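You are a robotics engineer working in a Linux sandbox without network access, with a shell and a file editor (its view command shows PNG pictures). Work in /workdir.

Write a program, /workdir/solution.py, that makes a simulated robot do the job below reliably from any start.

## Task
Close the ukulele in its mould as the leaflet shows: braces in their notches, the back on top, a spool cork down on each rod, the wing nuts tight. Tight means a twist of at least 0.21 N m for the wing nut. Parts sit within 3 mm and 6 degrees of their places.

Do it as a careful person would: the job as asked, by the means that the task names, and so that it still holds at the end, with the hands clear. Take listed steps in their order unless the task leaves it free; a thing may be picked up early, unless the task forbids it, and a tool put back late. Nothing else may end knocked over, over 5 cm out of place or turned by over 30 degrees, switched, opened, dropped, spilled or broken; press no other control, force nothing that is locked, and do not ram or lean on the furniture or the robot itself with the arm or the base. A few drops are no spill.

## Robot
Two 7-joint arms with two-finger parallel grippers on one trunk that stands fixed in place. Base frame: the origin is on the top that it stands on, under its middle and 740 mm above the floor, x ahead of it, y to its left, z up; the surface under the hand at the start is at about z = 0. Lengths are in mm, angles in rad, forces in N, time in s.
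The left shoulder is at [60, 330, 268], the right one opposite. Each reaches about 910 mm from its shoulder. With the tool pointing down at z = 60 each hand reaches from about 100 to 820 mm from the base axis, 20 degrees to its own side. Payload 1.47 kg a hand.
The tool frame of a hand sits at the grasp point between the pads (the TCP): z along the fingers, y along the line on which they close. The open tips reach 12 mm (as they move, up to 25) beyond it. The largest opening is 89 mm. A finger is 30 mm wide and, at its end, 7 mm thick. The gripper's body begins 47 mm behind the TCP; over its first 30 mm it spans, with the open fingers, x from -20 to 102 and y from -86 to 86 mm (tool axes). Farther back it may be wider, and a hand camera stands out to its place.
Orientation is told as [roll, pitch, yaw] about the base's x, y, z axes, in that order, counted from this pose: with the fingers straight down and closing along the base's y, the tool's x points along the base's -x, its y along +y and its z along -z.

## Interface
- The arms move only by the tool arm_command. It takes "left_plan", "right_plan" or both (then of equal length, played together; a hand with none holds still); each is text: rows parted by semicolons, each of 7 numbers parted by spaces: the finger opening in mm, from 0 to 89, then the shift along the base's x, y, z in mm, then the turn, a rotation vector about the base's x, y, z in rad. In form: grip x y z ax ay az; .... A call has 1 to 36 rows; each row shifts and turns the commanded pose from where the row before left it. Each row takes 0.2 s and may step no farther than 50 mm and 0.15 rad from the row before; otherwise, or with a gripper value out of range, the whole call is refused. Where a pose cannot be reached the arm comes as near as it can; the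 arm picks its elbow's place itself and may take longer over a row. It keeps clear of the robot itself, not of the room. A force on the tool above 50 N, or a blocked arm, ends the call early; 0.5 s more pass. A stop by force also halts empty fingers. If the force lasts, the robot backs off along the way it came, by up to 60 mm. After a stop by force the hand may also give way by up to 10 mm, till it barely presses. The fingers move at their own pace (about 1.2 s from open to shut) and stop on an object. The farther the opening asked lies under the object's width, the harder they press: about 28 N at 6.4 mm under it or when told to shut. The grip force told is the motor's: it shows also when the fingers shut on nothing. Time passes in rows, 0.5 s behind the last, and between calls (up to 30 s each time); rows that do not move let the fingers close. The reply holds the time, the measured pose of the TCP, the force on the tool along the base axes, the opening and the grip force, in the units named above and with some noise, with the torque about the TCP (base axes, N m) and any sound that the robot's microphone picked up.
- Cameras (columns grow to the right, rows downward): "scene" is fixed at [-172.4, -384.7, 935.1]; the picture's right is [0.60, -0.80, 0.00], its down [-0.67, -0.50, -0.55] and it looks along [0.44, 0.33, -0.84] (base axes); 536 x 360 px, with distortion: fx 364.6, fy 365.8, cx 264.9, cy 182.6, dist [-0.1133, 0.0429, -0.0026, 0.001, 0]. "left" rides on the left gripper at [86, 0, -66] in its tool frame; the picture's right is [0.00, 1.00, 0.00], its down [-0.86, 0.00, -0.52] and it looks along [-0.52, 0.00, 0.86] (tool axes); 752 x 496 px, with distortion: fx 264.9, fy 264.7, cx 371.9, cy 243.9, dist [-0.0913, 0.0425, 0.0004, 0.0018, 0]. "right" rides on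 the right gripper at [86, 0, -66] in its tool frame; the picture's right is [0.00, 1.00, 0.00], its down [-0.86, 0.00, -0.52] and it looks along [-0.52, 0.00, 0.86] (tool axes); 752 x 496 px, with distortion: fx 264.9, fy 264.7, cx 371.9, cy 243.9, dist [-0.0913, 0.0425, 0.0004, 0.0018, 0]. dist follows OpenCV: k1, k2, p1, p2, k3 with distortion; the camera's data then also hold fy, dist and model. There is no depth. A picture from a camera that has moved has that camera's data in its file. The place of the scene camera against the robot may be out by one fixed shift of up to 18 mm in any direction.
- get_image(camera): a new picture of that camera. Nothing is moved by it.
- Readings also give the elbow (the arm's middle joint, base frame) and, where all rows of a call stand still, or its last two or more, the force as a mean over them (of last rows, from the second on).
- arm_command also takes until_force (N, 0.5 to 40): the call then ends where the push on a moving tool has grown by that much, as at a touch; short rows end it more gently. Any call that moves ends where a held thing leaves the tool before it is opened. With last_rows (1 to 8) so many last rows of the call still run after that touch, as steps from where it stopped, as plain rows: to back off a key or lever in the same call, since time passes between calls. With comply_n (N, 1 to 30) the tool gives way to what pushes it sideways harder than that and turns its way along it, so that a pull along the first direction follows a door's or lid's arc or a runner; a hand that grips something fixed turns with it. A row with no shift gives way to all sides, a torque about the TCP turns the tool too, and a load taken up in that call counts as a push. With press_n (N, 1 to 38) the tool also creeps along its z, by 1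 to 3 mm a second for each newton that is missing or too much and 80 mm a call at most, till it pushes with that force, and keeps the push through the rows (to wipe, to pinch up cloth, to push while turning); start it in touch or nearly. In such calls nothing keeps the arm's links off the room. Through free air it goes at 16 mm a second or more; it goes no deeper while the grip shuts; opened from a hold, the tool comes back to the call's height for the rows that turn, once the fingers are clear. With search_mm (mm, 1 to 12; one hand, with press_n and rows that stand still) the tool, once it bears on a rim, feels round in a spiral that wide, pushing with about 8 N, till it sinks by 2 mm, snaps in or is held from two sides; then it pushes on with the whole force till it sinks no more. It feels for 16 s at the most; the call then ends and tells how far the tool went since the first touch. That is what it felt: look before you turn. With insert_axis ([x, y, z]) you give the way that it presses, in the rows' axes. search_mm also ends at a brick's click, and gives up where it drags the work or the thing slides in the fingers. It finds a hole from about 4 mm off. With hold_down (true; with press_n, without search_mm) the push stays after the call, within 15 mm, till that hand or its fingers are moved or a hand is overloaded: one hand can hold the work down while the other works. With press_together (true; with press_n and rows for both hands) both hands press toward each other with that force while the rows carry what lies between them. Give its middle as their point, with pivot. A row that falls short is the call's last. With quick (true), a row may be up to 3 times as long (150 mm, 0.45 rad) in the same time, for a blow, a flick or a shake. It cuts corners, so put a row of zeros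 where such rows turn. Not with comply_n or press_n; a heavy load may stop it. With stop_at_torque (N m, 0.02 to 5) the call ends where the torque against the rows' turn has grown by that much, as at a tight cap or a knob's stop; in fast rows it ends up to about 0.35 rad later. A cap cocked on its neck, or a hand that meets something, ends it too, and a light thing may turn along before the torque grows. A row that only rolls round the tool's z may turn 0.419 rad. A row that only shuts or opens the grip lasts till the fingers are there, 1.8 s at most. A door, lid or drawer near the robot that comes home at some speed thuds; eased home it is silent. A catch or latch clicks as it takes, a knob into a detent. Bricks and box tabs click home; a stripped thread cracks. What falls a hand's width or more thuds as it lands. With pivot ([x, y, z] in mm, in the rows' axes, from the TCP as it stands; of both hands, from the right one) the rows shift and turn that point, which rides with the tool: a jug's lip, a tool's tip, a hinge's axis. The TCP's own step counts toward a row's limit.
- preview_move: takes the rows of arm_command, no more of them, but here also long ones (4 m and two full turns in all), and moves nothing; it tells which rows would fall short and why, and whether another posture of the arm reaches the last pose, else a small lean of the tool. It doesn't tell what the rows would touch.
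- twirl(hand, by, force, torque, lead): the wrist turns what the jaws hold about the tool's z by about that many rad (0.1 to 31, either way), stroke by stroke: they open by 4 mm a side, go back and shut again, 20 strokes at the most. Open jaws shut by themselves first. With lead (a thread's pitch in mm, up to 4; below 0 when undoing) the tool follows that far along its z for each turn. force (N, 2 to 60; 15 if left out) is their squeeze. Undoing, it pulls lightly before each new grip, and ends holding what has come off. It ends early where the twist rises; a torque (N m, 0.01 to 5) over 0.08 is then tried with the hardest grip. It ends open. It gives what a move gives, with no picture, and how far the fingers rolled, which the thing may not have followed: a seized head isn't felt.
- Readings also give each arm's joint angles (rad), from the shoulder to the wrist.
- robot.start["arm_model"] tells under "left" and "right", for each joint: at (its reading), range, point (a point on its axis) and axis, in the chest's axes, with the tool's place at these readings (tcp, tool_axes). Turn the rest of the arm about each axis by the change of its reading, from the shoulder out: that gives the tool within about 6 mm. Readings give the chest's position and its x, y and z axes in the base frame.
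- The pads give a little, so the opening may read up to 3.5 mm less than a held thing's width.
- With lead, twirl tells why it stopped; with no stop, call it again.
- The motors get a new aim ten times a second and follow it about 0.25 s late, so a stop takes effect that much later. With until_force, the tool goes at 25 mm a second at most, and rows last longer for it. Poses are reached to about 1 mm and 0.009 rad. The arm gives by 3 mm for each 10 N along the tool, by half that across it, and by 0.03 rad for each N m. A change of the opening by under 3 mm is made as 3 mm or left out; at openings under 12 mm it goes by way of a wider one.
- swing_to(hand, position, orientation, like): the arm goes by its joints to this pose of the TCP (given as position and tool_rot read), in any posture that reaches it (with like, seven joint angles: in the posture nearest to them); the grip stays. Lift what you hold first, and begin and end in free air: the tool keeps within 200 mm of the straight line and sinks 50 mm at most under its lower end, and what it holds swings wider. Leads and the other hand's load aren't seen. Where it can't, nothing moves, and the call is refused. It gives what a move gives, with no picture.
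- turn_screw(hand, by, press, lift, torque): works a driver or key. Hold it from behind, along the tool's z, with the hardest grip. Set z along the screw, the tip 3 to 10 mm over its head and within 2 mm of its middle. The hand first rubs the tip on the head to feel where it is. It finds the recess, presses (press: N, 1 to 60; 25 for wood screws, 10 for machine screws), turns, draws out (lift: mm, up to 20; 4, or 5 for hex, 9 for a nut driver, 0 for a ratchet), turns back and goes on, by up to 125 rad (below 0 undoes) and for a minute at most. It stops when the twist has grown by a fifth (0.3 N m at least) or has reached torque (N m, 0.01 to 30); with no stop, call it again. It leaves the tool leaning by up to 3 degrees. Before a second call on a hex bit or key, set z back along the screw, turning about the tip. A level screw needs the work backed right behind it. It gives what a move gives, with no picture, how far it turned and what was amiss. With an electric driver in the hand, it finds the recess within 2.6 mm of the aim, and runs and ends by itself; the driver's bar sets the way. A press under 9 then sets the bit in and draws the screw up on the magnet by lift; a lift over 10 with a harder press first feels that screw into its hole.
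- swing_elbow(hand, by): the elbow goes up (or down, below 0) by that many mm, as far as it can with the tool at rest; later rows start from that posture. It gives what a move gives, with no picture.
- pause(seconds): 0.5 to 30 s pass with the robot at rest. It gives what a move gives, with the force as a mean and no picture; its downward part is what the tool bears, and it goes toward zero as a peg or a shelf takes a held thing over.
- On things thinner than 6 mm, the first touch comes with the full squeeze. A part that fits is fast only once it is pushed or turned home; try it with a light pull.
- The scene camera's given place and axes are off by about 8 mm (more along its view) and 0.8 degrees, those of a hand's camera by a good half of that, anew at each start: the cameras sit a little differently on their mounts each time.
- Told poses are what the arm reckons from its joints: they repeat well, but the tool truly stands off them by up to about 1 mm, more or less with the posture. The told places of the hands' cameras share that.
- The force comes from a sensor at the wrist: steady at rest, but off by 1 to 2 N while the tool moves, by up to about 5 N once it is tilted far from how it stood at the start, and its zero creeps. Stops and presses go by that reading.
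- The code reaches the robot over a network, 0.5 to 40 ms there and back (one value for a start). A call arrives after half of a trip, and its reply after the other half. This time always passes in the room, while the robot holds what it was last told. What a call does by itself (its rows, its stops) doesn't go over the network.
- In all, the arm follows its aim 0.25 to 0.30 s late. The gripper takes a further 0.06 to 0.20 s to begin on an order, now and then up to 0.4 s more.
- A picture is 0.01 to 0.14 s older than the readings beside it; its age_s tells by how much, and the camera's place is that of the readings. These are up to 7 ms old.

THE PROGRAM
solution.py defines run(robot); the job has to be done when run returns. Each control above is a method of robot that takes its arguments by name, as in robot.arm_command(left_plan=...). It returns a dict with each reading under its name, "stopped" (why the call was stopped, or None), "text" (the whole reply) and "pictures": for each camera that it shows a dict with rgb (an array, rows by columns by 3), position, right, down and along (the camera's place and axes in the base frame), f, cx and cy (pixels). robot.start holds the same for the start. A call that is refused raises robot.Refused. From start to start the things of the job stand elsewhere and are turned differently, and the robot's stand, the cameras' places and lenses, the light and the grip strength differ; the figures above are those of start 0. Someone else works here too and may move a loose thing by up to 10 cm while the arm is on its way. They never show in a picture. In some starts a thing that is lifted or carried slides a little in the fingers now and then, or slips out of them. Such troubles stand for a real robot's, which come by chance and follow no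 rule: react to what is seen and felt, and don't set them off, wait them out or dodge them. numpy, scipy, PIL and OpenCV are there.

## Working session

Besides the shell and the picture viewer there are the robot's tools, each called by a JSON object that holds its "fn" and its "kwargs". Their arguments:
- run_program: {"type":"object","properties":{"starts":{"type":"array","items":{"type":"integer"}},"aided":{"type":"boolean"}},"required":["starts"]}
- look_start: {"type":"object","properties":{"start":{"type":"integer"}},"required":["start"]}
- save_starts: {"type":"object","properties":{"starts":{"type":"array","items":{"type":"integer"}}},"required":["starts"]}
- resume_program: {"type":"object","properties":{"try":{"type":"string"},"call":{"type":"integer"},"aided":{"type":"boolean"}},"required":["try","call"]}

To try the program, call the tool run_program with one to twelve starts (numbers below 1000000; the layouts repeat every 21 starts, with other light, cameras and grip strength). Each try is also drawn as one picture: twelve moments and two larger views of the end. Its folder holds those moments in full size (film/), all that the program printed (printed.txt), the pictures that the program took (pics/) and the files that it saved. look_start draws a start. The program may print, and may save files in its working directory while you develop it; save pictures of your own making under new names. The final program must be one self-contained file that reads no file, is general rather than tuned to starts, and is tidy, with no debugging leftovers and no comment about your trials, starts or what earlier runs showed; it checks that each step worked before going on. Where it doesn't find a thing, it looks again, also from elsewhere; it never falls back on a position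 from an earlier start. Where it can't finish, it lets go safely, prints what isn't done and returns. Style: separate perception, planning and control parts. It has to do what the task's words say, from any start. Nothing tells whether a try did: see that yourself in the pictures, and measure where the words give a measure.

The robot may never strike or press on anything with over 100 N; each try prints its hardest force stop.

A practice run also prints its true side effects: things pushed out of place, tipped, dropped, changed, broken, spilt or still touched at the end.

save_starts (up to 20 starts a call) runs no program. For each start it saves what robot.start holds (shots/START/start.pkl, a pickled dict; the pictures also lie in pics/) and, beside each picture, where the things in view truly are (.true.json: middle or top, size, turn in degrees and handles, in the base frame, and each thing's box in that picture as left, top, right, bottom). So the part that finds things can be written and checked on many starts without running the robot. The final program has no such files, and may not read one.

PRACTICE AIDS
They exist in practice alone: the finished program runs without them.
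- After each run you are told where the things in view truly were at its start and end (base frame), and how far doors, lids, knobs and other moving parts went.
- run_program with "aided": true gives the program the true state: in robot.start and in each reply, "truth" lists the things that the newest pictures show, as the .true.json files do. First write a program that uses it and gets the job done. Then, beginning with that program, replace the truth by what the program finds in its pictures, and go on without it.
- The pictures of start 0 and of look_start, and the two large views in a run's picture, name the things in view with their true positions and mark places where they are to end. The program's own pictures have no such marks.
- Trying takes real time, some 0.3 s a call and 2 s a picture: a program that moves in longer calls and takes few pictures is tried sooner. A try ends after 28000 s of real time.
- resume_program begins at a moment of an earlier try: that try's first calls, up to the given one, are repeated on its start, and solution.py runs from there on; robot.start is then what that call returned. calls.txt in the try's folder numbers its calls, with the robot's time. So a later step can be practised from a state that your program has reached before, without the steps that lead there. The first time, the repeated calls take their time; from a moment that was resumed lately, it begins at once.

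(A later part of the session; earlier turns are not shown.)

```bash
cd /workdir && cat src/35_grid.py src/40_picture.py src/50_find.py src/52_check.py
```

```text
class Grid:
    """A regular grid over a rectangle of the bench."""

    def __init__(self, low, high, step):
        self.low, self.step = np.array(low, float), step
        xs, ys = (np.arange(a, b + step / 2, step) for a, b in zip(low, high))
        self.xy = np.stack(np.meshgrid(xs, ys, indexing='ij'), -1)
        self.shape = self.xy.shape[:2]

    def at(self, z):
        return np.dstack([self.xy, np.broadcast_to(z, self.shape)])

    def cell(self, points):
        index = np.rint((np.asarray(points)[..., :2] - self.low) / self.step).astype(int)
        return index[..., 0].clip(0, self.shape[0] - 1), index[..., 1].clip(0, self.shape[1] - 1)


# ======================================================================================
# Perception: pictures, and fitting shapes to them
# ======================================================================================

MAT = ((-0.14, 0.11), (-0.05, 0.05), (-0.9, 0.7))


@dataclass
class Camera:
    """What has been learnt about one hand's camera: how it sits on the tool and how the mat looks to it.

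    The frame turns what its arm reckons into poses that hold for both arms."""
    mount: np.ndarray = field(default_factory=CAMERA_IN_TOOL.copy)
    mat_colour: np.ndarray = field(default_factory=lambda: np.zeros(3))
    frame: np.ndarray = field(default_factory=lambda: np.eye(4))


class Picture:
    """One picture of a hand's camera, with the tool's told pose and what the robot itself hides."""

    def __init__(self, data, camera, tool, opening, robot_balls):
        self.camera, self.tool = camera, tool
        self.focus = np.array([data['f'], data.get('fy', data['f'])])
        self.middle = np.array([data['cx'], data['cy']])
        self.distortion = data.get('dist', np.zeros(5))
        self.rgb, self.opening, self.robot_balls = data['rgb'], opening, robot_balls
        self.develop()

    def develop(self):
        """Works out what shows, where the mat is, and the colours against the mat's near them."""
        self.clear = self.not_hidden()
        log = np.log(cv2.GaussianBlur(self.rgb.astype(np.float32), (0, 0), 0.6) + 12)
        log -= self.camera.mat_colour.astype(np.float32)
        mat = (likeness_to(MAT, cv2.GaussianBlur(log, (0, 0), 0.7)) > 0.5) & (self.clear > 0)
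        _, labels, stats, _ = cv2.connectedComponentsWithStats(
            cv2.morphologyEx(mat.astype(np.uint8), cv2.MORPH_OPEN, np.ones((2, 2), np.uint8)), connectivity=4)
        self.mat = (mat & (labels > 0) & (stats[:, cv2.CC_STAT_AREA] > 250)[labels]).astype(np.uint8)
        light, share = (cv2.resize(cv2.GaussianBlur(a[::4, ::4].astype(np.float32), (0, 0), 7), log.shape[1::-1])
                        for a in (log[..., 1] * self.mat, self.mat))
        self.log = ((log - (light / (share + 0.02))[..., None]) * 4096).astype(np.int16)

    @property
    def pose(self):
        return self.camera.frame @ self.tool @ self.camera.mount

    def pixels(self, points):
        """Where points of the camera's frame show; far outside the picture if they can't."""
        k1, k2, p1, p2, k3 = self.distortion
        n = points[..., :2] / np.maximum(points[..., 2:], 1.0)
        r2 = dot(n, n)[..., None]
        n, r2 = n * np.sqrt(np.minimum(1, 4 / (r2 + 1e-9))), np.minimum(r2, 4)
        skew = np.array([p2, p1])
        n = n * (1 + r2 * (k1 + r2 * (k2 + r2 * k3)) + 2 * dot(n, skew)[..., None]) + r2 * skew
        return self.middle + self.focus * n

    def project(self, points):
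        return self.pixels(carry(inverse(self.pose), points))

    def not_hidden(self):
        clear, opening = np.ones(self.rgb.shape[:2], np.uint8), self.opening
        clear[int(self.middle[1] + 0.76 * self.focus[1]):] = 0
        tip, from_tool = finger_reach(opening), inverse(self.camera.mount)
        for side in (1, -1):
            link = np.vstack([corners((-17, 17), (opening / 2 - 2, opening / 2 + 16), (tip - 36,)),
                              corners((-17, 17), (10, opening / 2 + 50), (tip - 72,))]) * (1, side, 1)
            for solid in (finger_box(opening, side), link):
                paint(clear, self.pixels(carry(from_tool, solid)), 0)
        for ball in self.robot_balls:
            middle = carry(inverse(self.pose), ball[:3])
            if middle[2] > ball[3]:
                paint(clear, self.pixels(middle + circle(ball[3] + 4) @ triad(middle, X)[:, ::-1].T), 0)
        return cv2.erode(clear, np.ones((5, 5), np.uint8), borderValue=0)

    def with_fingers(self):
        """The same picture with nothing counted as hidden."""
        bare = copy.copy(self)
        bare.clear = np.ones_like(self.clear)
        return bare

    def sample(self, image, pixels, outside=cv2.BORDER_REPLICATE):
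        pixels = np.asarray(pixels, np.float32)
        values = cv2.remap(image, pixels if pixels.ndim == 3 else pixels[None], None, cv2.INTER_LINEAR,
                           borderMode=outside)
        return values if pixels.ndim == 3 else values[0]

    def colours(self, pixels):
        return self.sample(self.log, pixels) / np.float32(4096)

    def shows(self, pixels):
        return self.sample(self.clear, pixels, cv2.BORDER_CONSTANT) > 0

    def likeness(self, colour, points):
        """How well the picture fits a colour at some points, and whether it shows them."""
        pixels = self.project(points)
        seen = self.shows(pixels)
        return (likeness_to(colour, self.colours(pixels)) * seen).astype(np.float32), seen


def likeness_to(colour, log, softness=(0.16, 0.04, 0.16)):
    red, green, blue = np.moveaxis(log, -1, 0)
    likeness = 1.0
    for value, (low, high), soft in zip((red - blue, green - (red + blue) / 2, green), colour, softness):
        likeness = likeness * np.clip(0.5 + np.minimum(value - low, high - value) / soft, 0, 1)
    return likeness


def paint(image, pixels, value):
    """Fills the convex hull of some pixels."""
    cv2.fillConvexPoly(image, cv2.convexHull(np.rint(pixels * 16).astype(np.int32)), value, shift=4)


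def within(hull, pixels):
    """Whether pixels lie in a convex polygon."""
    sides, offsets = np.roll(hull, -1, 0) - hull, pixels[:, None] - hull
    return (sides[:, 0] * offsets[..., 1] - sides[:, 1] * offsets[..., 0] >= 0).all(1)


def edge_points(shape, picture, T, spacing=2.5):
    """Points on the edges that a shape shows, at pose T in the camera's frame.

    Gives their places on the shape, their pixels, the outward directions there, and their tints."""
    def pixels_of(points):
        return picture.pixels(carry(T, points))

    rings = []
    for solid in shape.solids + shape.covers:
        points = carry(T, solid)
        flat = 100 * points[:, :2] / np.maximum(points[:, 2:], 1.0)
        rings.append(solid[cv2.convexHull(flat.astype(np.float32), returnPoints=False)[:, 0]])
    up = (picture.pose @ T)[2, :3]
    lines = [(line, tint) for line, tint in shape.lines if unit(np.cross(np.roll(line, -1, 0), line).sum(0)) @ up > 0.7]
    found = []
    for i, (ring, tint) in enumerate([(ring, shape.tint) for ring in rings[:len(shape.solids)]] + lines):
        ring = np.vstack([ring, ring[:1]])
        run = np.r_[0, np.cumsum(norm(np.diff(pixels_of(ring), axis=0)) + 1e-6)]
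        at = np.linspace(0, run[-1], int(np.clip(run[-1] / spacing, 8, 200)), endpoint=False) + 0.5
        points, before, after = (np.stack([np.interp(at + d, run, ring[:, k], period=run[-1]) for k in range(3)], -1)
                                 for d in (0, -1, 1))
        pixels, along = pixels_of(points), unit(pixels_of(after) - pixels_of(before))
        outward = along[:, ::-1] * (1, -1)
        keep = picture.shows(pixels)
        for j, other in enumerate(rings):
            if i < len(shape.solids) and j != i:
                keep &= ~within(pixels_of(other), pixels + outward)
        found.append((points[keep], pixels[keep], outward[keep], np.tile(tint, (keep.sum(), 1))))
    return [np.concatenate(column) for column in zip(*found)]


def edge_offsets(picture, pixels, outward, tints, reach):
    """How far outward of each pixel the tint falls off, and how steeply."""
    steps = np.arange(-reach - 2, reach + 2.1, 0.5)
    line = pixels[:, None] + outward[:, None] * steps[:, None]
    along = (outward[:, ::-1] * (1, -1))[:, None]
    profile = sum(dot(picture.colours(line + k * along), tints[:, None]) for k in (-1, 0, 1)) / 3
    fall = -2 * gaussian_filter1d(profile, 1.2, order=1, mode='nearest')
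    inner = fall[:, 1:-1]
    peaks = (inner >= fall[:, :-2]) & (inner > fall[:, 2:]) & picture.shows(line)[:, 1:-1] & (abs(steps[1:-1]) <= reach)
    merit = peaks * np.sqrt(inner.clip(0)) / (1 + (steps[1:-1] / reach) ** 2)
    rows, best = np.arange(len(pixels)), merit.argmax(1) + 1
    a, b, c = fall[rows, best - 1], fall[rows, best], fall[rows, best + 1]
    return steps[best] + 0.25 * (c - a) / np.maximum(2 * b - a - c, 1e-6), b * (merit.max(1) > 0)


def agreement(shape, picture, T):
    """The share of a shape's edges, at pose T, that the picture bears out; 0 if it shows too few."""
    _, pixels, outward, tints = edge_points(shape, picture, inverse(picture.pose) @ T)
    if len(pixels) < 12:
        return 0.0
    offset, steepness = edge_offsets(picture, pixels, outward, tints, 2)
    return float(np.mean(np.clip(steepness / 0.08, 0, 1) * np.clip(1.75 - abs(offset), 0, 1)))


def fit(shape, pictures, locate, spread, reaches, start=None):
    """Finds the values for which the shape's edges lie on those in the pictures.

    locate(values, picture) is the shape's pose in that camera's frame; the values are expected
    around zero with the given spread. Blur may move all edges a little outward or inward."""
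    spread = np.array(spread, float)
    values = np.zeros(len(spread)) if start is None else start
    for reach in reaches:
        slopes, misses, weights = [], [], []
        for picture in pictures:
            points, pixels, outward, tints = edge_points(shape, picture, locate(values, picture))
            if len(points) < 4:
                continue
            offset, steepness = edge_offsets(picture, pixels, outward, tints, reach)
            moved = [picture.pixels(carry(locate(values + step, picture), points)) for step in np.diag(spread) / 100]
            slopes.append(np.c_[100 * dot(np.array(moved) - pixels, outward).T, np.full(len(points), 0.3)])
            misses.append(offset)
            weights.append(np.clip((steepness - 0.02) / 0.08, 0, 1))
        if not slopes:
            break
        J, miss, weight = np.vstack(slopes), np.concatenate(misses), np.concatenate(weights)
        step = np.zeros(len(spread) + 1)
        for _ in range(5):
            w = 2 * weight / (1 + ((miss - J @ step) / (0.4 * reach)) ** 2) ** 2
            step = np.linalg.solve(J.T @ (J * w[:, None]) + np.eye(len(step)),
                                   J.T @ (w * miss) - np.r_[values / spread, 0])
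        values = values + step[:-1] * spread
    return values


# ======================================================================================
# Perception: the mould and the parts
# ======================================================================================

BOARD_COLOUR = ((0.55, 1.5), (-0.3, 0.15), (-2, 1))


def learn_mat_colour(camera, pictures):
    """The mat is the bluest colour that fills much of the pictures."""
    log = np.log(np.concatenate([cv2.blur(p.rgb, (4, 4))[::4, ::4][p.clear[::4, ::4] > 0] for p in pictures]) + 12.0)
    blue = log[:, 2] - log[:, 0]
    counts, bins = np.histogram(blue, np.arange(-0.5, 1, 0.01))
    counts = gaussian_filter1d(counts / len(blue), 2)
    peaks = np.flatnonzero((counts > 0.005) & (counts >= np.maximum(np.roll(counts, 1), np.roll(counts, -1))))
    camera.mat_colour = np.median(log[abs(blue - bins[peaks[-1]]) < 0.04], 0)
    for picture in pictures:
        picture.develop()


def peaks_of(score, least, apart, most):
    """The cells of the highest local maxima."""
    tops = np.argwhere((score > least) & (score >= cv2.dilate(score, np.ones((apart, apart), np.uint8))))
    kept = []
    for cell in tops[np.argsort(-score[tuple(tops.T)])][:200]:
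        if len(kept) < most and all(abs(cell - other).max() > apart / 2 for other in kept):
            kept.append(cell)
    return [tuple(cell) for cell in kept]


def outline_matches(likeness, seen, grid, outline, yaws, rim, least, most):
    """Places where an outline, filled, covers the colour while a rim around it doesn't.

    Gives (score, spot) pairs; a perfect match scores 1."""
    reach = int((norm(outline).max() + rim) / grid.step) + 2
    margin = 2 * int(rim / grid.step) + 1
    best, best_yaw = np.zeros(grid.shape, np.float32), np.zeros(grid.shape)
    for yaw in yaws:
        inside = np.zeros((2 * reach + 1,) * 2, np.uint8)
        corners_at = carry(turn(Z, yaw), outline)[:, 1::-1] / grid.step + reach
        cv2.fillPoly(inside, [np.rint(corners_at * 16).astype(np.int32)], 1, shift=4)
        around = cv2.dilate(inside, cv2.getStructuringElement(cv2.MORPH_ELLIPSE, (margin, margin))) - inside
        kernel = (inside / inside.sum() - around / around.sum()).astype(np.float32)
        score = cv2.filter2D(likeness + np.float32(0.3) * ~seen, -1, kernel, borderType=cv2.BORDER_REPLICATE)
        best_yaw[score > best], best = yaw, np.maximum(best, score)
    return [(best[cell], shift(*grid.xy[cell]) @ turn(Z, best_yaw[cell]))
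            for cell in peaks_of(best, least, 2 * int(12 / grid.step) + 1, most)]


def around(xy, radius, step):
    return Grid(np.array(xy[:2]) - radius, np.array(xy[:2]) + radius, step)


def find_mould(pictures):
    """The mould's pose, roughly, or None."""
    outline = np.array([(-112, -155, 0), (-112, 155, 0), (112, 155, 0), (112, -155, 0)], float)
    best, least = None, 0.5
    for picture in pictures:
        grid = around(place(picture.pose), 600, 5)
        likeness, seen = picture.likeness(BOARD_COLOUR, grid.at(BOARD_TOP))
        for _, spot in outline_matches(likeness, seen, grid, outline, np.radians(range(0, 180, 5)), 25, 0.35, 2):
            for guess in (spot, spot @ turn(Z, math.pi)):
                T = guess @ twist(fit(MOULD, [picture], lambda v, p: inverse(p.pose) @ guess @ twist(v),
                                      (15, 15, 8, 0.01, 0.01, 0.1), (14, 10, 6, 4, 2, 2)))
                belief = agreement(Shape([], WARM, MOULD.lines), picture, T)
                if belief > least:
                    best, least = shift(*place(T)[:2]) @ turn(Z, heading(T)), belief
    return best


def calibrate(camera, pictures, mould):
    """Fits a camera's place on its hand and the mould's pose, as that hand reckons it.

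    The fingers tell best where the camera sits, and the mould from several sides which way it looks."""
    tips = shift(z=finger_reach(pictures[0].opening))

    def mount(v):
        return tips @ twist(v) @ inverse(tips) @ camera.mount

    def fit_to_mould(spread, reaches):
        v = fit(MOULD, pictures, lambda v, p: inverse(p.tool @ mount(v[4:])) @ mould @ shift(*v[:3]) @ turn(Z, v[3]),
                spread, reaches)
        return mount(v[4:]), mould @ shift(*v[:3]) @ turn(Z, v[3])

    camera.mount, mould = fit_to_mould((6, 6, 0.01, 0.03, 3, 3, 5, 0.007, 0.007, 0.007), (14, 10, 6, 4, 3, 2))
    camera.mount = mount(fit(fingers(pictures[0].opening), [picture.with_fingers() for picture in pictures],
                             lambda v, p: inverse(mount(v)), (2, 2, 2, 1e-4, 1e-4, 1e-4), (6, 4, 3, 2, 2)))
    camera.mount, mould = fit_to_mould((2, 2, 2, 0.005, 0.003, 0.003, 0.003, 0.005, 0.005, 0.005), (4, 3, 2, 2))
    for picture in pictures:
        picture.develop()
    return mould


class Floor:
    """The mat and the flat tops on it, each a convex outline with its height."""

    def __init__(self, tops=()):
        self.tops = [(convex_outline(points)[:, :2], height) for points, height in tops]

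    def height(self, points):
        height = np.zeros(len(points))
        for outline, top in self.tops:
            height[within(outline, points[:, :2])] = top
        return height

    def spot(self, kind, near):
        """The frame under a part that has settled about there; a brace may lean from one top to another."""
        level = shift(*place(near)[:2]) @ turn(Z, heading(near))
        run = np.linspace(0.5, kind.length / 2 if kind in BRACES else 1, 40)
        behind, ahead = (self.height(carry(level, side * run[:, None] * X)) for side in (-1, 1))
        slopes = (ahead - behind[:, None]) / (run + run[:, None])
        middles = behind[:, None] + slopes * run[:, None]
        return level @ shift(z=middles.max()) @ turn(Y, -math.atan(slopes.flat[middles.argmax()]))


def refine(part, pictures, floor, reaches=(8, 5, 3, 2, 2)):
    """Moves a lying part to where the pictures show it."""
    kind, rest = part.kind, part.kind.rests[part.rest]
    spread = (8, 8, 0.5, 0.04, 0.015, 0.2) if kind in BRACES else (8, 8, 0.4, 0.01, 0.01, 0.3)
    for stage in (reaches[:-2], reaches[-2:]):
        spot = floor.spot(kind, part.spot)
        values = fit(kind.shape, pictures, lambda v, p: inverse(p.pose) @ spot @ twist(v) @ rest, spread, stage)
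        part.pose = spot @ twist(values) @ rest
    part.belief = np.mean([agreement(kind.shape, picture, part.pose) for picture in pictures]) - kind.doubts[part.rest]
    return part


def seen_from_above(pictures, colour, points):
    """How well the pictures fit a colour at some points, and whether any shows them; steep views count most."""
    total = weights = 0.0
    for picture in pictures:
        likeness, seen = picture.likeness(colour, points)
        weight = seen * unit(place(picture.pose) - points)[..., 2] ** 12
        total, weights = total + weight * likeness, weights + weight
    return (total / np.maximum(weights, 1e-9)).astype(np.float32), weights > 0


def best_views(pictures, points, count):
    """The nearest and steepest pictures that show the points, taken from different places."""
    def merit(picture):
        sight = place(picture.pose) - points.mean(0)
        return picture.shows(picture.project(points)).mean() ** 3 * unit(sight)[2] ** 3 / norm(sight)

    views = []
    for picture in sorted((picture for picture in pictures if merit(picture) > 0), key=merit, reverse=True):
        if all(norm(place(picture.pose) - place(view.pose)) > 40 for view in views):
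            views.append(picture)
    return views[:count]


def brace_at(spot, pictures, height):
    """The kind of brace whose length fits a pale bar best, its spot, and a score."""
    run, matches = np.arange(-170.0, 171.0), []
    lines = [spot @ turn(Z, yaw) @ shift(0, side) for yaw in np.radians((-3, -1.5, 0, 1.5, 3)) for side in (-1.5, 0, 1.5)]
    (pale, shown), (left, _), (right, _) = (
        seen_from_above(pictures, BRACES[0].colour, np.array([carry(line, run[:, None] * X + (0, side, height))
                                                              for line in lines])) for side in (0, 9, -9))
    profiles = np.where(shown, np.clip(3 * (pale - np.minimum(left, right)) - 1, -1, 1), -0.3)
    for (line, profile), kind in itertools.product(zip(lines, profiles), BRACES):
        scores = np.convolve(profile, np.ones(int(kind.length)), 'same') * (abs(run) < kind.length / 2)
        matches.append((kind, line @ shift(run[scores.argmax()]), scores.max()))
    return max(matches, key=lambda match: match[2])


def guesses_in(pictures, kind, grid, level, allowed):
    """For each likely place of such a part on a top of that level, its score and the ways it may lie there."""
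    def matches(height, outline, yaws, rim, least):
        likeness, seen = seen_from_above(pictures, kind.colour, grid.at(level + height))
        return [(min(1, score / least / 2), spot) for score, spot in
                outline_matches(likeness, seen, grid, outline, np.radians(yaws), rim, least, 30) if allowed(place(spot))]

    if kind in BRACES:
        bar = convex_outline(corners((-40, 40), (-2.5, 2.5), (0,)))
        bars = [brace_at(spot, pictures, level + 12) for _, spot in matches(12, bar, range(0, 180, 4), 9, 0.25)]
        return [(score / like.length, [Part(like, spot @ rest, i) for i, rest in enumerate(like.rests)])
                for like, spot, score in sorted(bars, key=lambda bar: -bar[2]) if score > 0.5 * like.length]
    if kind is BRACE_REST:
        found, yaws = matches(4, convex_outline(kind.points), range(0, 180, 2), 14, 0.3)[:2], [0]
    elif kind is BACK:
        found, yaws = matches(2, body_line(4, 0), range(0, 360, 6), 16, 0.35)[:2], [0, 180]
    elif kind is SPOOL:
        found, yaws = matches(14, circle(17), [0], 12, 0.4)[:10], range(0, 180, 30)
    else:
        found, yaws = matches(7, circle(14), [0], 12, 0.13)[:10], range(0, 360, 30)
    return [(score, [Part(kind, spot @ turn(Z, math.radians(yaw)) @ rest, i) for i, rest in enumerate(kind.rests)
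                     for yaw in (yaws[:1] if kind is SPOOL and not i else yaws)]) for score, spot in found]


def overlaps(a, b):
    """Whether two findings stand for the same part."""
    if a.kind in BRACES and b.kind in BRACES:
        along, across = abs(carry(inverse(a.spot), place(b.spot))[:2])
        return along < a.kind.length / 2 + 30 and across < 8 and abs(a.spot[:3, 0] @ b.spot[:3, 0]) > 0.97
    return a.kind is b.kind and norm(place(a.pose) - place(b.pose)) < a.kind.length / 2


def find_parts(kind, pictures, grid, floor, allowed, level=0.0):
    """The parts of a kind (of any length, for braces) within a grid, surest first."""
    found = []
    for score, guesses in guesses_in(pictures, kind, grid, level, allowed):
        if any(overlaps(part, guesses[0]) for part in found):
            continue
        views = best_views(pictures, guesses[0].points + level * Z, 4)
        if not views:
            continue
        guesses = sorted((refine(guess, views[:3], floor, (6, 4, 2)) for guess in guesses), key=lambda g: -g.belief)
        views = sorted(views, key=lambda view: -agreement(guesses[0].kind.shape, view, guesses[0].pose))[:3]
        part = max((refine(guess, views, floor, (4, 3, 2, 2)) for guess in guesses[:4]), key=lambda g: g.belief)
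        part.belief *= score
        if part.belief > 0.5 and not any(overlaps(other, part) for other in found):
            found.append(part)
    return sorted(found, key=lambda part: -part.belief)


# ======================================================================================
# Perception: closer looks
# ======================================================================================

def shows_enough(picture, part):
    return picture.shows(picture.project(part.points)).mean() > 0.3


def in_fingers(held, picture):
    """The held part as a picture shows it; it may have slid and swivelled between the pads."""
    pads = shift(z=finger_reach(picture.opening) - 5)
    from_tool = inverse(picture.camera.mount)

    def slid(start, v):
        return pads @ twist((v[0], v[1], v[2], 0, v[3], 0)) @ inverse(pads) @ start

    def found_from(x):
        start = shift(x) @ held.pose
        T = slid(start, fit(held.kind.shape, [picture], lambda v, p: from_tool @ slid(start, v),
                            (2, 0.2, 0.5, 0.012), (10, 7, 5, 3, 3)))
        return replace(held, pose=T, belief=agreement(held.kind.shape, picture, picture.pose @ from_tool @ T))

    return max(map(found_from, (0, -3, 3, -7, 7)), key=lambda part: part.belief - norm(place(part.pose) - place(held.pose)) / 100)


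def in_seat(part, picture):
    """How well a picture bears out that a part sits about where it was put."""
    values = fit(part.kind.shape, [picture], lambda v, p: inverse(p.pose) @ part.pose @ twist(v),
                 (0.7, 0.7, 0.5, 0.003, 0.003, 0.01), (4, 3, 2))
    return agreement(part.kind.shape, picture, part.pose @ twist(values))
```

```bash
cd /workdir && cat src/55_bench.py src/60_space.py src/62_views.py src/64_grasps.py
```

```text
# ======================================================================================
# Perception: the bench
# ======================================================================================

LEVELS = np.array([5, 9, 15, 20, 28, 38, 50, 62, 73, 84, 92, 98, 106, 114, 123, 132, 143, 155, 167, 180, 205, 235, 275,
                   2000], np.float32)
TALLEST, WALL = LEVELS[-2:]


class Bench:
    """A map of how high things may stand. Each line of sight that ends on the mat proves its way free."""

    def __init__(self, shoulders, robot_balls):
        self.grid = Grid((-250, -900), (900, 1100), 2.5)
        self.carved = np.full(self.grid.shape, TALLEST)
        self.mat_views = np.zeros(self.grid.shape, np.uint8)
        self.robot_room = np.concatenate([circle(ball[3] + 30, count=8) + ball[:3] for ball in robot_balls]
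                                         + [corners((0, 520), (-450, 450), (0,))])
        for middle, radius, height in ([(s, 230, 155) for s in shoulders] + [(s, 85, 0) for s in shoulders]
                                       + [(CAMERA_POST[0], 65, 0)]):
            self.lower(circle(radius) + middle[:3], height)

    def cells(self, points):
        return (np.asarray(points)[:, 1::-1] - self.grid.low[::-1]) / self.grid.step

    def mask(self, polygon, margin=0.0):
        mask = np.zeros(self.grid.shape, np.uint8)
        cv2.fillPoly(mask, [np.rint(self.cells(polygon) * 16).astype(np.int32)], 1, shift=4)
        size = 2 * round(margin / self.grid.step) + 1
        return cv2.dilate(mask, cv2.getStructuringElement(cv2.MORPH_ELLIPSE, (size, size))) > 0

    def lower(self, polygon, height):
        mask = self.mask(polygon)
        self.carved[mask] = np.minimum(self.carved[mask], height)

    def carve(self, picture):
        ground = picture.sample(picture.mat, picture.project(self.grid.at(0)), cv2.BORDER_CONSTANT)
        self.mat_views = cv2.add(self.mat_views, self.clear_sight(place(picture.pose), ground))

    def clear_sight(self, eye, ground):
        """Lowers the map to the lines of sight from an eye to the cells where it sees the ground."""
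        ground = cv2.erode(ground * (norm(self.grid.xy - eye[:2]) < 1.8 * eye[2]), np.ones((2, 2), np.uint8))
        foot = self.cells(eye[None])[0]
        for z in np.r_[0, LEVELS[LEVELS < min(eye[2] - 40, TALLEST)]]:
            scale = 1 - z / eye[2]
            free = cv2.warpAffine(ground * 255, np.c_[scale * np.eye(2), (1 - scale) * foot], ground.shape[::-1])
            self.carved[(free > 200) & (self.carved > z)] = z
        return ground

    def mat_outline(self):
        seen = cv2.morphologyEx((self.mat_views > 0).astype(np.uint8), cv2.MORPH_OPEN, np.ones((3, 3), np.uint8))
        _, labels, stats, _ = cv2.connectedComponentsWithStats(seen)
        areas = stats[1:, cv2.CC_STAT_AREA]
        large = np.r_[False, areas > 0.1 * areas.max(initial=0)][labels]
        return convex_outline(np.vstack([self.grid.at(0)[large], circle(10)]))

    def take_out(self, part, pictures):
        """Clears a part's own lump from the map; from now on its model stands for it."""
        for polygon, _ in footprints(part):
            mask = self.mask(polygon, 5)
            self.carved[mask] = 0
            for picture in pictures if part.kind is BACK else ():
                flat = mask & (picture.likeness(BACK.colour, self.grid.at(0))[0] > 0.5)
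                self.clear_sight(place(picture.pose), flat.astype(np.uint8))

    def lean_leaflet_back(self, heights, mould):
        """The leaflet behind the mould leans away from its foot, farther than sight lines to the mat can prove."""
        behind = self.mask(convex_outline(carry(mould, LEAFLET_GROUND)))
        rise = LEAFLET_SLOPE * self.grid.xy[..., 0]
        foot = np.where(behind, cv2.dilate(heights, np.ones((1, 7), np.uint8)) - rise, np.inf)
        heights[behind] = np.minimum(heights, np.minimum.accumulate(foot, 0) + rise)[behind]

    def heights(self, mould, parts):
        """The map with the walls, the mould and the given parts in it.

        The bench stands against walls ahead and on the right; it is open behind and adjoins another on the left."""
        mat = self.mat_outline()
        heights = self.carved.copy()
        if mould is not None:
            heights[self.mask(convex_outline(carry(mould, BOARD)), 5)] = 0
        heights = cv2.morphologyEx(heights, cv2.MORPH_OPEN, np.ones((3, 3), np.uint8))
        if mould is not None:
            self.lean_leaflet_back(heights, mould)
        heights[self.grid.xy[..., 0] < mat[:, 0].min() + 10] = 0
        room = convex_outline(np.vstack([mat, mat - 500 * X, mat + 420 * Y, self.robot_room]))
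        heights[~self.mask(room)] = WALL
        stamps = [stamp for part in parts for stamp in footprints(part)]
        if mould is not None:
            heights[self.mask(convex_outline(carry(mould, BOARD * (0.99, 0.993, 1))))] = BOARD_TOP
            heights[self.mask(carry(mould, body_line(3, 0)))] = RIM
            heights[self.mask(carry(mould, body_line(-11, 0)))] = BODY_FLOOR
            stamps += [(carry(mould, solid), top) for solid, top in MOULD_FITTINGS]
        for polygon, top in stamps:
            mask = self.mask(polygon)
            heights[mask] = np.maximum(heights[mask], top)
        return heights


def convex_outline(points):
    return points[cv2.convexHull(points[:, :2].astype(np.float32), returnPoints=False)[:, 0]]


def footprints(part):
    """Outlines from above, each with its height, that cover a part."""
    shape = part.kind.shape
    outlines = [convex_outline(carry(part.pose, solid)) for solid in shape.solids + shape.covers]
    outlines += [carry(part.pose, line) for line, _ in shape.lines if not shape.solids]
    tops = [carry(part.pose, points)[:, 2].max() for points in shape.solids + shape.covers + [l for l, _ in shape.lines]]
    return list(zip(outlines, tops))


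# ======================================================================================
# Planning: free space and arm motions
# ======================================================================================

class Space:
    """Distances to the things on the bench, from a map of their heights."""

    def __init__(self, grid, heights):
        self.grid = grid
        self.sideways = np.stack([
            np.maximum(cv2.distanceTransform((heights <= below).astype(np.uint8), cv2.DIST_L2, 5).clip(0, 500) - 0.5, 0)
            for below in np.r_[0, LEVELS[:-1]]], -1) * grid.step

    def clearance(self, points):
        above = np.maximum(points[..., 2:] - LEVELS, 0)
        return np.sqrt((self.sideways[self.grid.cell(points)] ** 2 + above ** 2).min(-1))


def ball_gaps(a, a_radii, b, b_radii):
    """The narrowest gap between two sets of balls."""
    squares = dot(a, a)[..., :, None] + dot(b, b)[..., None, :] - 2 * a @ transposed(b)
    return (np.sqrt(np.maximum(squares, 0)) - a_radii[:, None] - b_radii).min((-1, -2))


class Mover:
    """Plans collision-free motions for one arm while the other one stands still."""

    SWING_MARGIN = 22.0
    JOINT_WEIGHTS = np.array([1.0, 1.0, 1.0, 0.8, 0.6, 0.6, 0.3])

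    def __init__(self, arm, joints, space, other_balls):
        self.arm, self.joints, self.space = arm, joints, space
        self.others = np.vstack([CAMERA_POST, other_balls])

    def tool_gap(self, T, balls):
        """The gap between balls that ride on the tool and the things on the bench."""
        points = balls[:, :3] @ transposed(T[..., :3, :3]) + T[..., None, :3, 3]
        above_bench = np.where(balls[:, 3] > BLADE, points[..., 2], np.inf)
        return (np.minimum(self.space.clearance(points), above_bench) - balls[:, 3]).min(-1)

    def arm_gap(self, q, balls):
        """The gap between the arm's links and the bench, and between the robot's parts."""
        middles, T = self.arm.balls(q)
        radii, link = ARM_BALLS[:, 4], self.arm.ball_links
        tool = balls[:, :3] @ transposed(T[..., :3, :3]) + T[..., None, :3, 3]
        moving, low, high = link > 1, link <= 2, link >= 5
        everything = np.concatenate([middles[..., moving, :], tool], -2)
        front = np.concatenate([middles[..., high, :], tool], -2)
        return np.min([
            (np.minimum(self.space.clearance(middles[..., moving, :]), middles[..., moving, 2]) - radii[moving]).min(-1),
            ball_gaps(everything, np.r_[radii[moving], balls[:, 3]], self.others[:, :3], self.others[:, 3]),
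            ball_gaps(front, np.r_[radii[high], balls[:, 3]], middles[..., low, :], radii[low]),
            ball_gaps(tool, balls[:, 3], middles[..., link == 3, :], radii[link == 3]),
            ball_gaps(tool, balls[:, 3], middles[..., link == 5, :], radii[link == 5]) + 15], 0)

    def gap(self, q, balls):
        return np.minimum(self.arm_gap(q, balls), self.tool_gap(self.arm.forward(q), balls))

    def travel(self, q0, q1):
        return norm((q1 - q0) * self.JOINT_WEIGHTS)

    def awkwardness(self, q):
        """Low for postures with the elbow up, the wrist untwisted and the joints off their limits."""
        elbow = self.arm.balls(q)[0][..., 13, 2]
        room = np.minimum(q - self.arm.limits[:, 0], self.arm.limits[:, 1] - q)
        return (0.6 * abs(q[..., 2]) + 0.5 * abs(q[..., 4]) + (565 - elbow) / 250
                + 3 * np.maximum(0.4 - room, 0).sum(-1))

    def postures(self, poses, balls, roll=0.0, margin=10.0):
        """The postures at the first pose from which the arm can follow all poses, best first.

        At the last pose the wrist must also be free to roll on by the given angle."""
        q = cost = None
        for T in reversed(poses):
            options = self.arm.postures(T)
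            if q is None and roll:
                options = options[abs(options[:, 6] + self.arm.roll_sign * roll) < self.arm.limits[6, 1] - 0.25]
            own = self.awkwardness(options) / len(poses)
            if q is not None and len(options):
                jumps = abs(options[:, None] - q).max(-1)
                own = own + np.where(jumps < 0.6, cost + 0.5 * jumps, np.inf).min(1)
            best = np.argsort(own)[:60]
            best = best[np.isfinite(own[best])]
            if not len(best):
                return np.zeros((0, 7)), np.zeros(0)
            gap = self.arm_gap(options[best], balls)
            keep = gap > margin
            q, cost = options[best][keep], (own[best] + np.maximum(30 - gap, 0) / 30)[keep]
            if not len(q):
                break
        order = np.argsort(cost)
        return q[order], cost[order]

    def swing_is_free(self, q0, q1, balls, margin):
        share = np.linspace(0, 1, 3 + int(self.travel(q0, q1) / 0.04))[:, None]
        q = q0 + share * (q1 - q0)
        path = self.arm.forward(q)[:, :3, 3]
        off_line = norm(path - path[0] - share * (path[-1] - path[0])).max()
        sink = min(path[0, 2], path[-1, 2]) - path[:, 2].min()
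        if off_line > 170 or sink > 35:
            return False
        return bool((self.gap(q[1:-1:4], balls) > margin).all() and (self.gap(q[1:-1], balls) > margin).all())

    def route(self, q0, q1, balls, rng, direct=True):
        """Postures that lead from q0 to q1 by swings of the joints, or None (a lazy road map)."""
        margin = min(self.SWING_MARGIN, self.gap(np.array([q0, q1]), balls).min() - 2)
        if direct and self.swing_is_free(q0, q1, balls, margin):
            return [q1]
        for spread in (0.15, 0.35, 0.7, 1.0):
            share = np.clip(rng.random((250, 1)) + spread * rng.normal(size=(250, 7)) / 2, 0, 1)
            q = q0 + share * (q1 - q0) + spread * rng.normal(size=(250, 7)) * (0.7, 1, 0.7, 1, 0.7, 1, 0.3)
            q = np.clip(q, self.arm.limits[:, 0] + 0.2, self.arm.limits[:, 1] - 0.2)
            q = np.vstack([q0, q1, q[self.gap(q, balls) > self.SWING_MARGIN + 10]])
            lengths = self.travel(q, q[:, None]) ** 1.5 + 1.0
            lengths[0, 1] = lengths[1, 0] = np.inf
            proven = set()
            for _ in range(250):
                before = dijkstra(lengths, indices=1, return_predecessors=True)[1]
                if before[0] < 0:
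                    break
                path = [0]
                while path[-1] != 1:
                    path.append(before[path[-1]])
                for a, b in zip(path, path[1:]):
                    if (a, b) not in proven and not self.swing_is_free(q[a], q[b], balls, margin):
                        lengths[a, b] = lengths[b, a] = np.inf
                        break
                    proven.add((a, b))
                else:
                    return list(q[path[1:]])
        return None


# ======================================================================================
# Planning: where to look from, and where to wait
# ======================================================================================

def viewing(eye, target, yaw):
    """The tool pose that has the camera at the eye, with the clear part of its picture on the target."""
    sight = unit(np.asarray(target, float) - eye)
    T = pose(R=spin(unit(np.cross(sight, Z)), math.acos(-sight[2]))) @ tool_pose((0, 0, 0), yaw, 0.26)
    return shift(*(eye - carry(T, place(CAMERA_IN_TOOL)))) @ T


def views_of(target, eye, yaw):
    """Tool poses that show a target, each with a cost for how far it strays from the wanted eye and yaw."""
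    steps = [(0, 0, 0), (0, 0, 90)] + [step for radius in (70, 150, 260) for step in circle(radius, count=6)]
    return [(norm(np.array(step)) / 120 + abs(turned) / 1.5, viewing(np.add(eye, step), target, yaw + turned))
            for step in steps for turned in np.radians((0, 40, -40, 90, -90, 180))]


def survey_plan(mould, again):
    """Targets, eyes and yaws that cover the bench around the mould; they differ each time.

    The first time some views look in from outside, over the things that stand around."""
    height, aside, yaw = (430, 0, 0.0) if not again else (350, 100 * (again % 2), 0.9 * again)
    views = []
    for row, y in enumerate(range(aside - 420, aside + 421, 210)):
        columns = [(-220, yaw + math.pi / 2 * (-1) ** row), (60, yaw)] + [(230, yaw)] * (y < -100)
        views += [((x, y, 0), (x - 40 * (x > 100), y, height), turned) for x, turned in columns[::(-1) ** row]]
    if not again:
        views.insert(0, ((0, -600, 0), (0, -660, 400), 0))
        views.insert(7, ((290, -130, 0), (330, -130, 410), math.pi))
        views += [((40, 560, 0), (40, 620, 400), 0), ((290, 170, 0), (330, 170, 410), math.pi)]
    return [(place(mould) + target, place(mould) + eye, turned) for target, eye, turned in views]


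def waiting_postures(mover):
    """Postures with the hand drawn in, all round the arm's foot."""
    found = []
    for radius, azimuth in itertools.product((260, 380), np.radians(range(-150, 180, 30))):
        where = shift(*mover.arm.points[0]) @ turn(Z, azimuth) @ shift(radius, 0, 130)
        found += list(mover.postures([tool_pose(place(where), azimuth + math.pi)], OPEN_TOOL)[0][:1])
    return np.array(found).reshape(-1, 7)


# ======================================================================================
# Planning: grasps
# ======================================================================================

STAND_UP = 1.08  # the pitch at which a part that was taken lying is put down, so that it falls upright
NUT_ROLL = 4.4  # how far the wrist has to be able to turn over a nut


@dataclass(eq=False)
class Grasp:
    """The tool's pose in a part's frame, the part's width there, and the opening to come with.

    Its use tells what it is good for besides carrying: to 'seat' the part, to 'stand' it up, or to
    'pass' it to the other hand. A cramped one has a finger so near the board that it goes by feel."""
    tool: np.ndarray
    width: float
    opening: float
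    cost: float
    use: str = 'carry'
    cramped: bool = False


def pinch(x, y, low, yaw, pitch, width):
    """The tool pose whose finger tips, shut on that width, meet over (x, y) and end at the height low."""
    lean, toward_corner = tool_pose((0, 0, 0), yaw, pitch), np.clip(pitch * 30, -11, 11)
    tip = carry(lean, (-toward_corner, 0, finger_reach(width)))
    return shift(*((x, y, low + (15 - abs(toward_corner)) * abs(math.sin(pitch))) - tip)) @ lean


BY_THE_HUB = Grasp(pinch(0, 0, 4, 0, 0, 13), 13, 42, 0)  # opened so far, the fingers pass round a nut's wings


@functools.cache
def grasps_of(kind, rest):
    """The ways to take a part that lies in one of its rests."""
    found, quarter = [], math.pi / 2
    upright, leaning, steep = (0,), (0.15, 0.3, -0.15, -0.3), (0.55, -0.5, 0.8)
    any_pitch = upright + leaning + steep

    def add(use, x, y, low, yaws, pitches, width, rooms, cost=0.0):
        for yaw, pitch, (rank, room) in itertools.product(yaws, pitches, enumerate(rooms)):
            tool = inverse(kind.rests[rest]) @ pinch(x, y, low, yaw, pitch, width)
            found.append(Grasp(tool, width, round(width + room), cost + 2.5 * abs(pitch) + 0.3 * rank, use))

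    if kind in BRACES:
        end = kind.length / 2
        for x, (low, cost) in itertools.product((0, 12, -12, end - 30, 30 - end, end - 12, 12 - end),
                                                ((1.5, 0), (4, 1)) if rest else ((3, 0), (6.5, 0.6))):
            if rest:
                add('pass' if abs(x) > 14 else 'carry', x, 0, low, (0, math.pi), any_pitch, 13, (17, 9), cost + 0.5)
            else:
                add('seat' if abs(x) < 15 else 'carry', x, 0, low, (0, math.pi), upright + leaning, 7, (17, 9), cost + abs(x) / 30)
                add('carry', x, 0, low, (0, math.pi), steep, 7, (17, 9), cost + abs(x) / 30)
    elif kind is BACK:
        add('seat', 0, -8.5, 8, (quarter, -quarter), any_pitch, 22, (22,))
    elif kind is SPOOL:
        add('seat', 0, 0, 4, (0,), upright + leaning + steep[:2], 37, (18, 10))
        add('carry', 0, 0, 4, (0,), steep[2:], 37, (18, 10))
    elif not rest:
        add('seat', 0, 0, 11, (0, math.pi), upright, 2.6, (19,))
        add('carry', 0, 0, 10, (0, math.pi), leaning + steep, 2.6, (19,))
        add('carry', 0, 0, 7, (quarter, -quarter), any_pitch, 32.6, (14,), 0.5)
    else:
        add('stand', 0, -12, 1.3, (quarter,), upright, 32.6, (14, 9))
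        add('carry', 0, 0, 1.3, (0, math.pi), any_pitch, 16.8, (14, 9), 0.3)
        for yaw in np.radians(range(0, 360, 10)):
            points = carry(turn(Z, -yaw) @ kind.rests[rest], kind.points)
            a, b = points[points[:, 1].argmin()], points[points[:, 1].argmax()]
            width, skew = b[1] - a[1], abs(b[0] - a[0])
            for slack in (0, 1, -1) if skew < 0.65 * width else ():
                x, y, _ = carry(turn(Z, yaw), (a + b) / 2 + slack * (12.5 - skew / 2) * X)
                add('carry', x, y, 1.3, (yaw,), any_pitch if not slack else upright + leaning, width, (14, 9),
                    0.2 + 2 * skew / width + 0.3 * abs(slack))
    return found


def cramped_grasps(part, floor):
    """Pinches of a brace that lies along a low edge: one finger goes down hard by its side, as far as it can."""
    width, height = (13, 7) if part.rest else (7, 13)
    end, found, gap = part.kind.length / 2, [], 0.8
    for x, side in itertools.product((end - 3, 3 - end), (1, -1)):
        soles = [corners((x - 15, x + 15), side * np.array(span), (0,))
                 for span in ((width / 2 + gap, width / 2 + gap + 7), (-width / 2 - 15, -width / 2 - 8))]
        soles = [carry(part.spot, sole[abs(sole[:, 0]) < end]) for sole in soles]
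        top = carry(part.spot, (x, 0, height))[2]
        depth = min(top - floor.height(np.vstack(soles)).max(), height - 1.5, 7)
        if depth > -1 and floor.height(carry(part.spot, [(x, side * (width / 2 + d), 0) for d in range(4, 16)])).any():
            for yaw, pitch, lean in itertools.product((0, math.pi), (0, 0.3, -0.3, 0.55, -0.5), (0, 0.15, 0.3)):
                edge = shift(0, side * (width / 2 + gap), height - max(depth, 3))
                tool = edge @ turn(X, side * lean) @ shift(0, -side * (width + 9) / 2) @ pinch(x, 0, 0, yaw, pitch, width)
                cost = 6 - depth / 3 + (2.5 + max(0, 6 - depth)) * abs(pitch) + 3 * lean
                found.append(Grasp(inverse(part.kind.rests[part.rest]) @ tool, width, width + 9, cost,
                                   'pass' if part.rest else 'carry', cramped=True))
    return found


@functools.cache
def receiving_grasps(kind, given):
    """The ways in which the other hand can take a brace by its sides, that is held by its edges."""
    given_x = place(given.tool)[0]
    x = given_x - math.copysign(46, given_x) if abs(given_x) < 46 else 0
    return [Grasp(turn(X, flip) @ shift(z=-6.5) @ pinch(x, 0, 3, yaw, 0, 7), 7, 30, 0)
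            for flip in (0, math.pi) for yaw in (0, math.pi)]


def part_balls(part):
    """Balls that cover a part."""
    points = part.kind.points
    if part.kind in BRACES:
        points = np.linspace(-X, X, 15) * part.kind.length / 2
    elif len(points) > 30:
        points = points[::len(points) // 24]
    return np.c_[carry(part.pose, points), np.full(len(points), BLADE if part.kind in BRACES else 2)]


def laden_balls(kind, grasp, opening):
    return np.vstack([tool_balls(opening), part_balls(Part(kind, inverse(grasp.tool)))])
```

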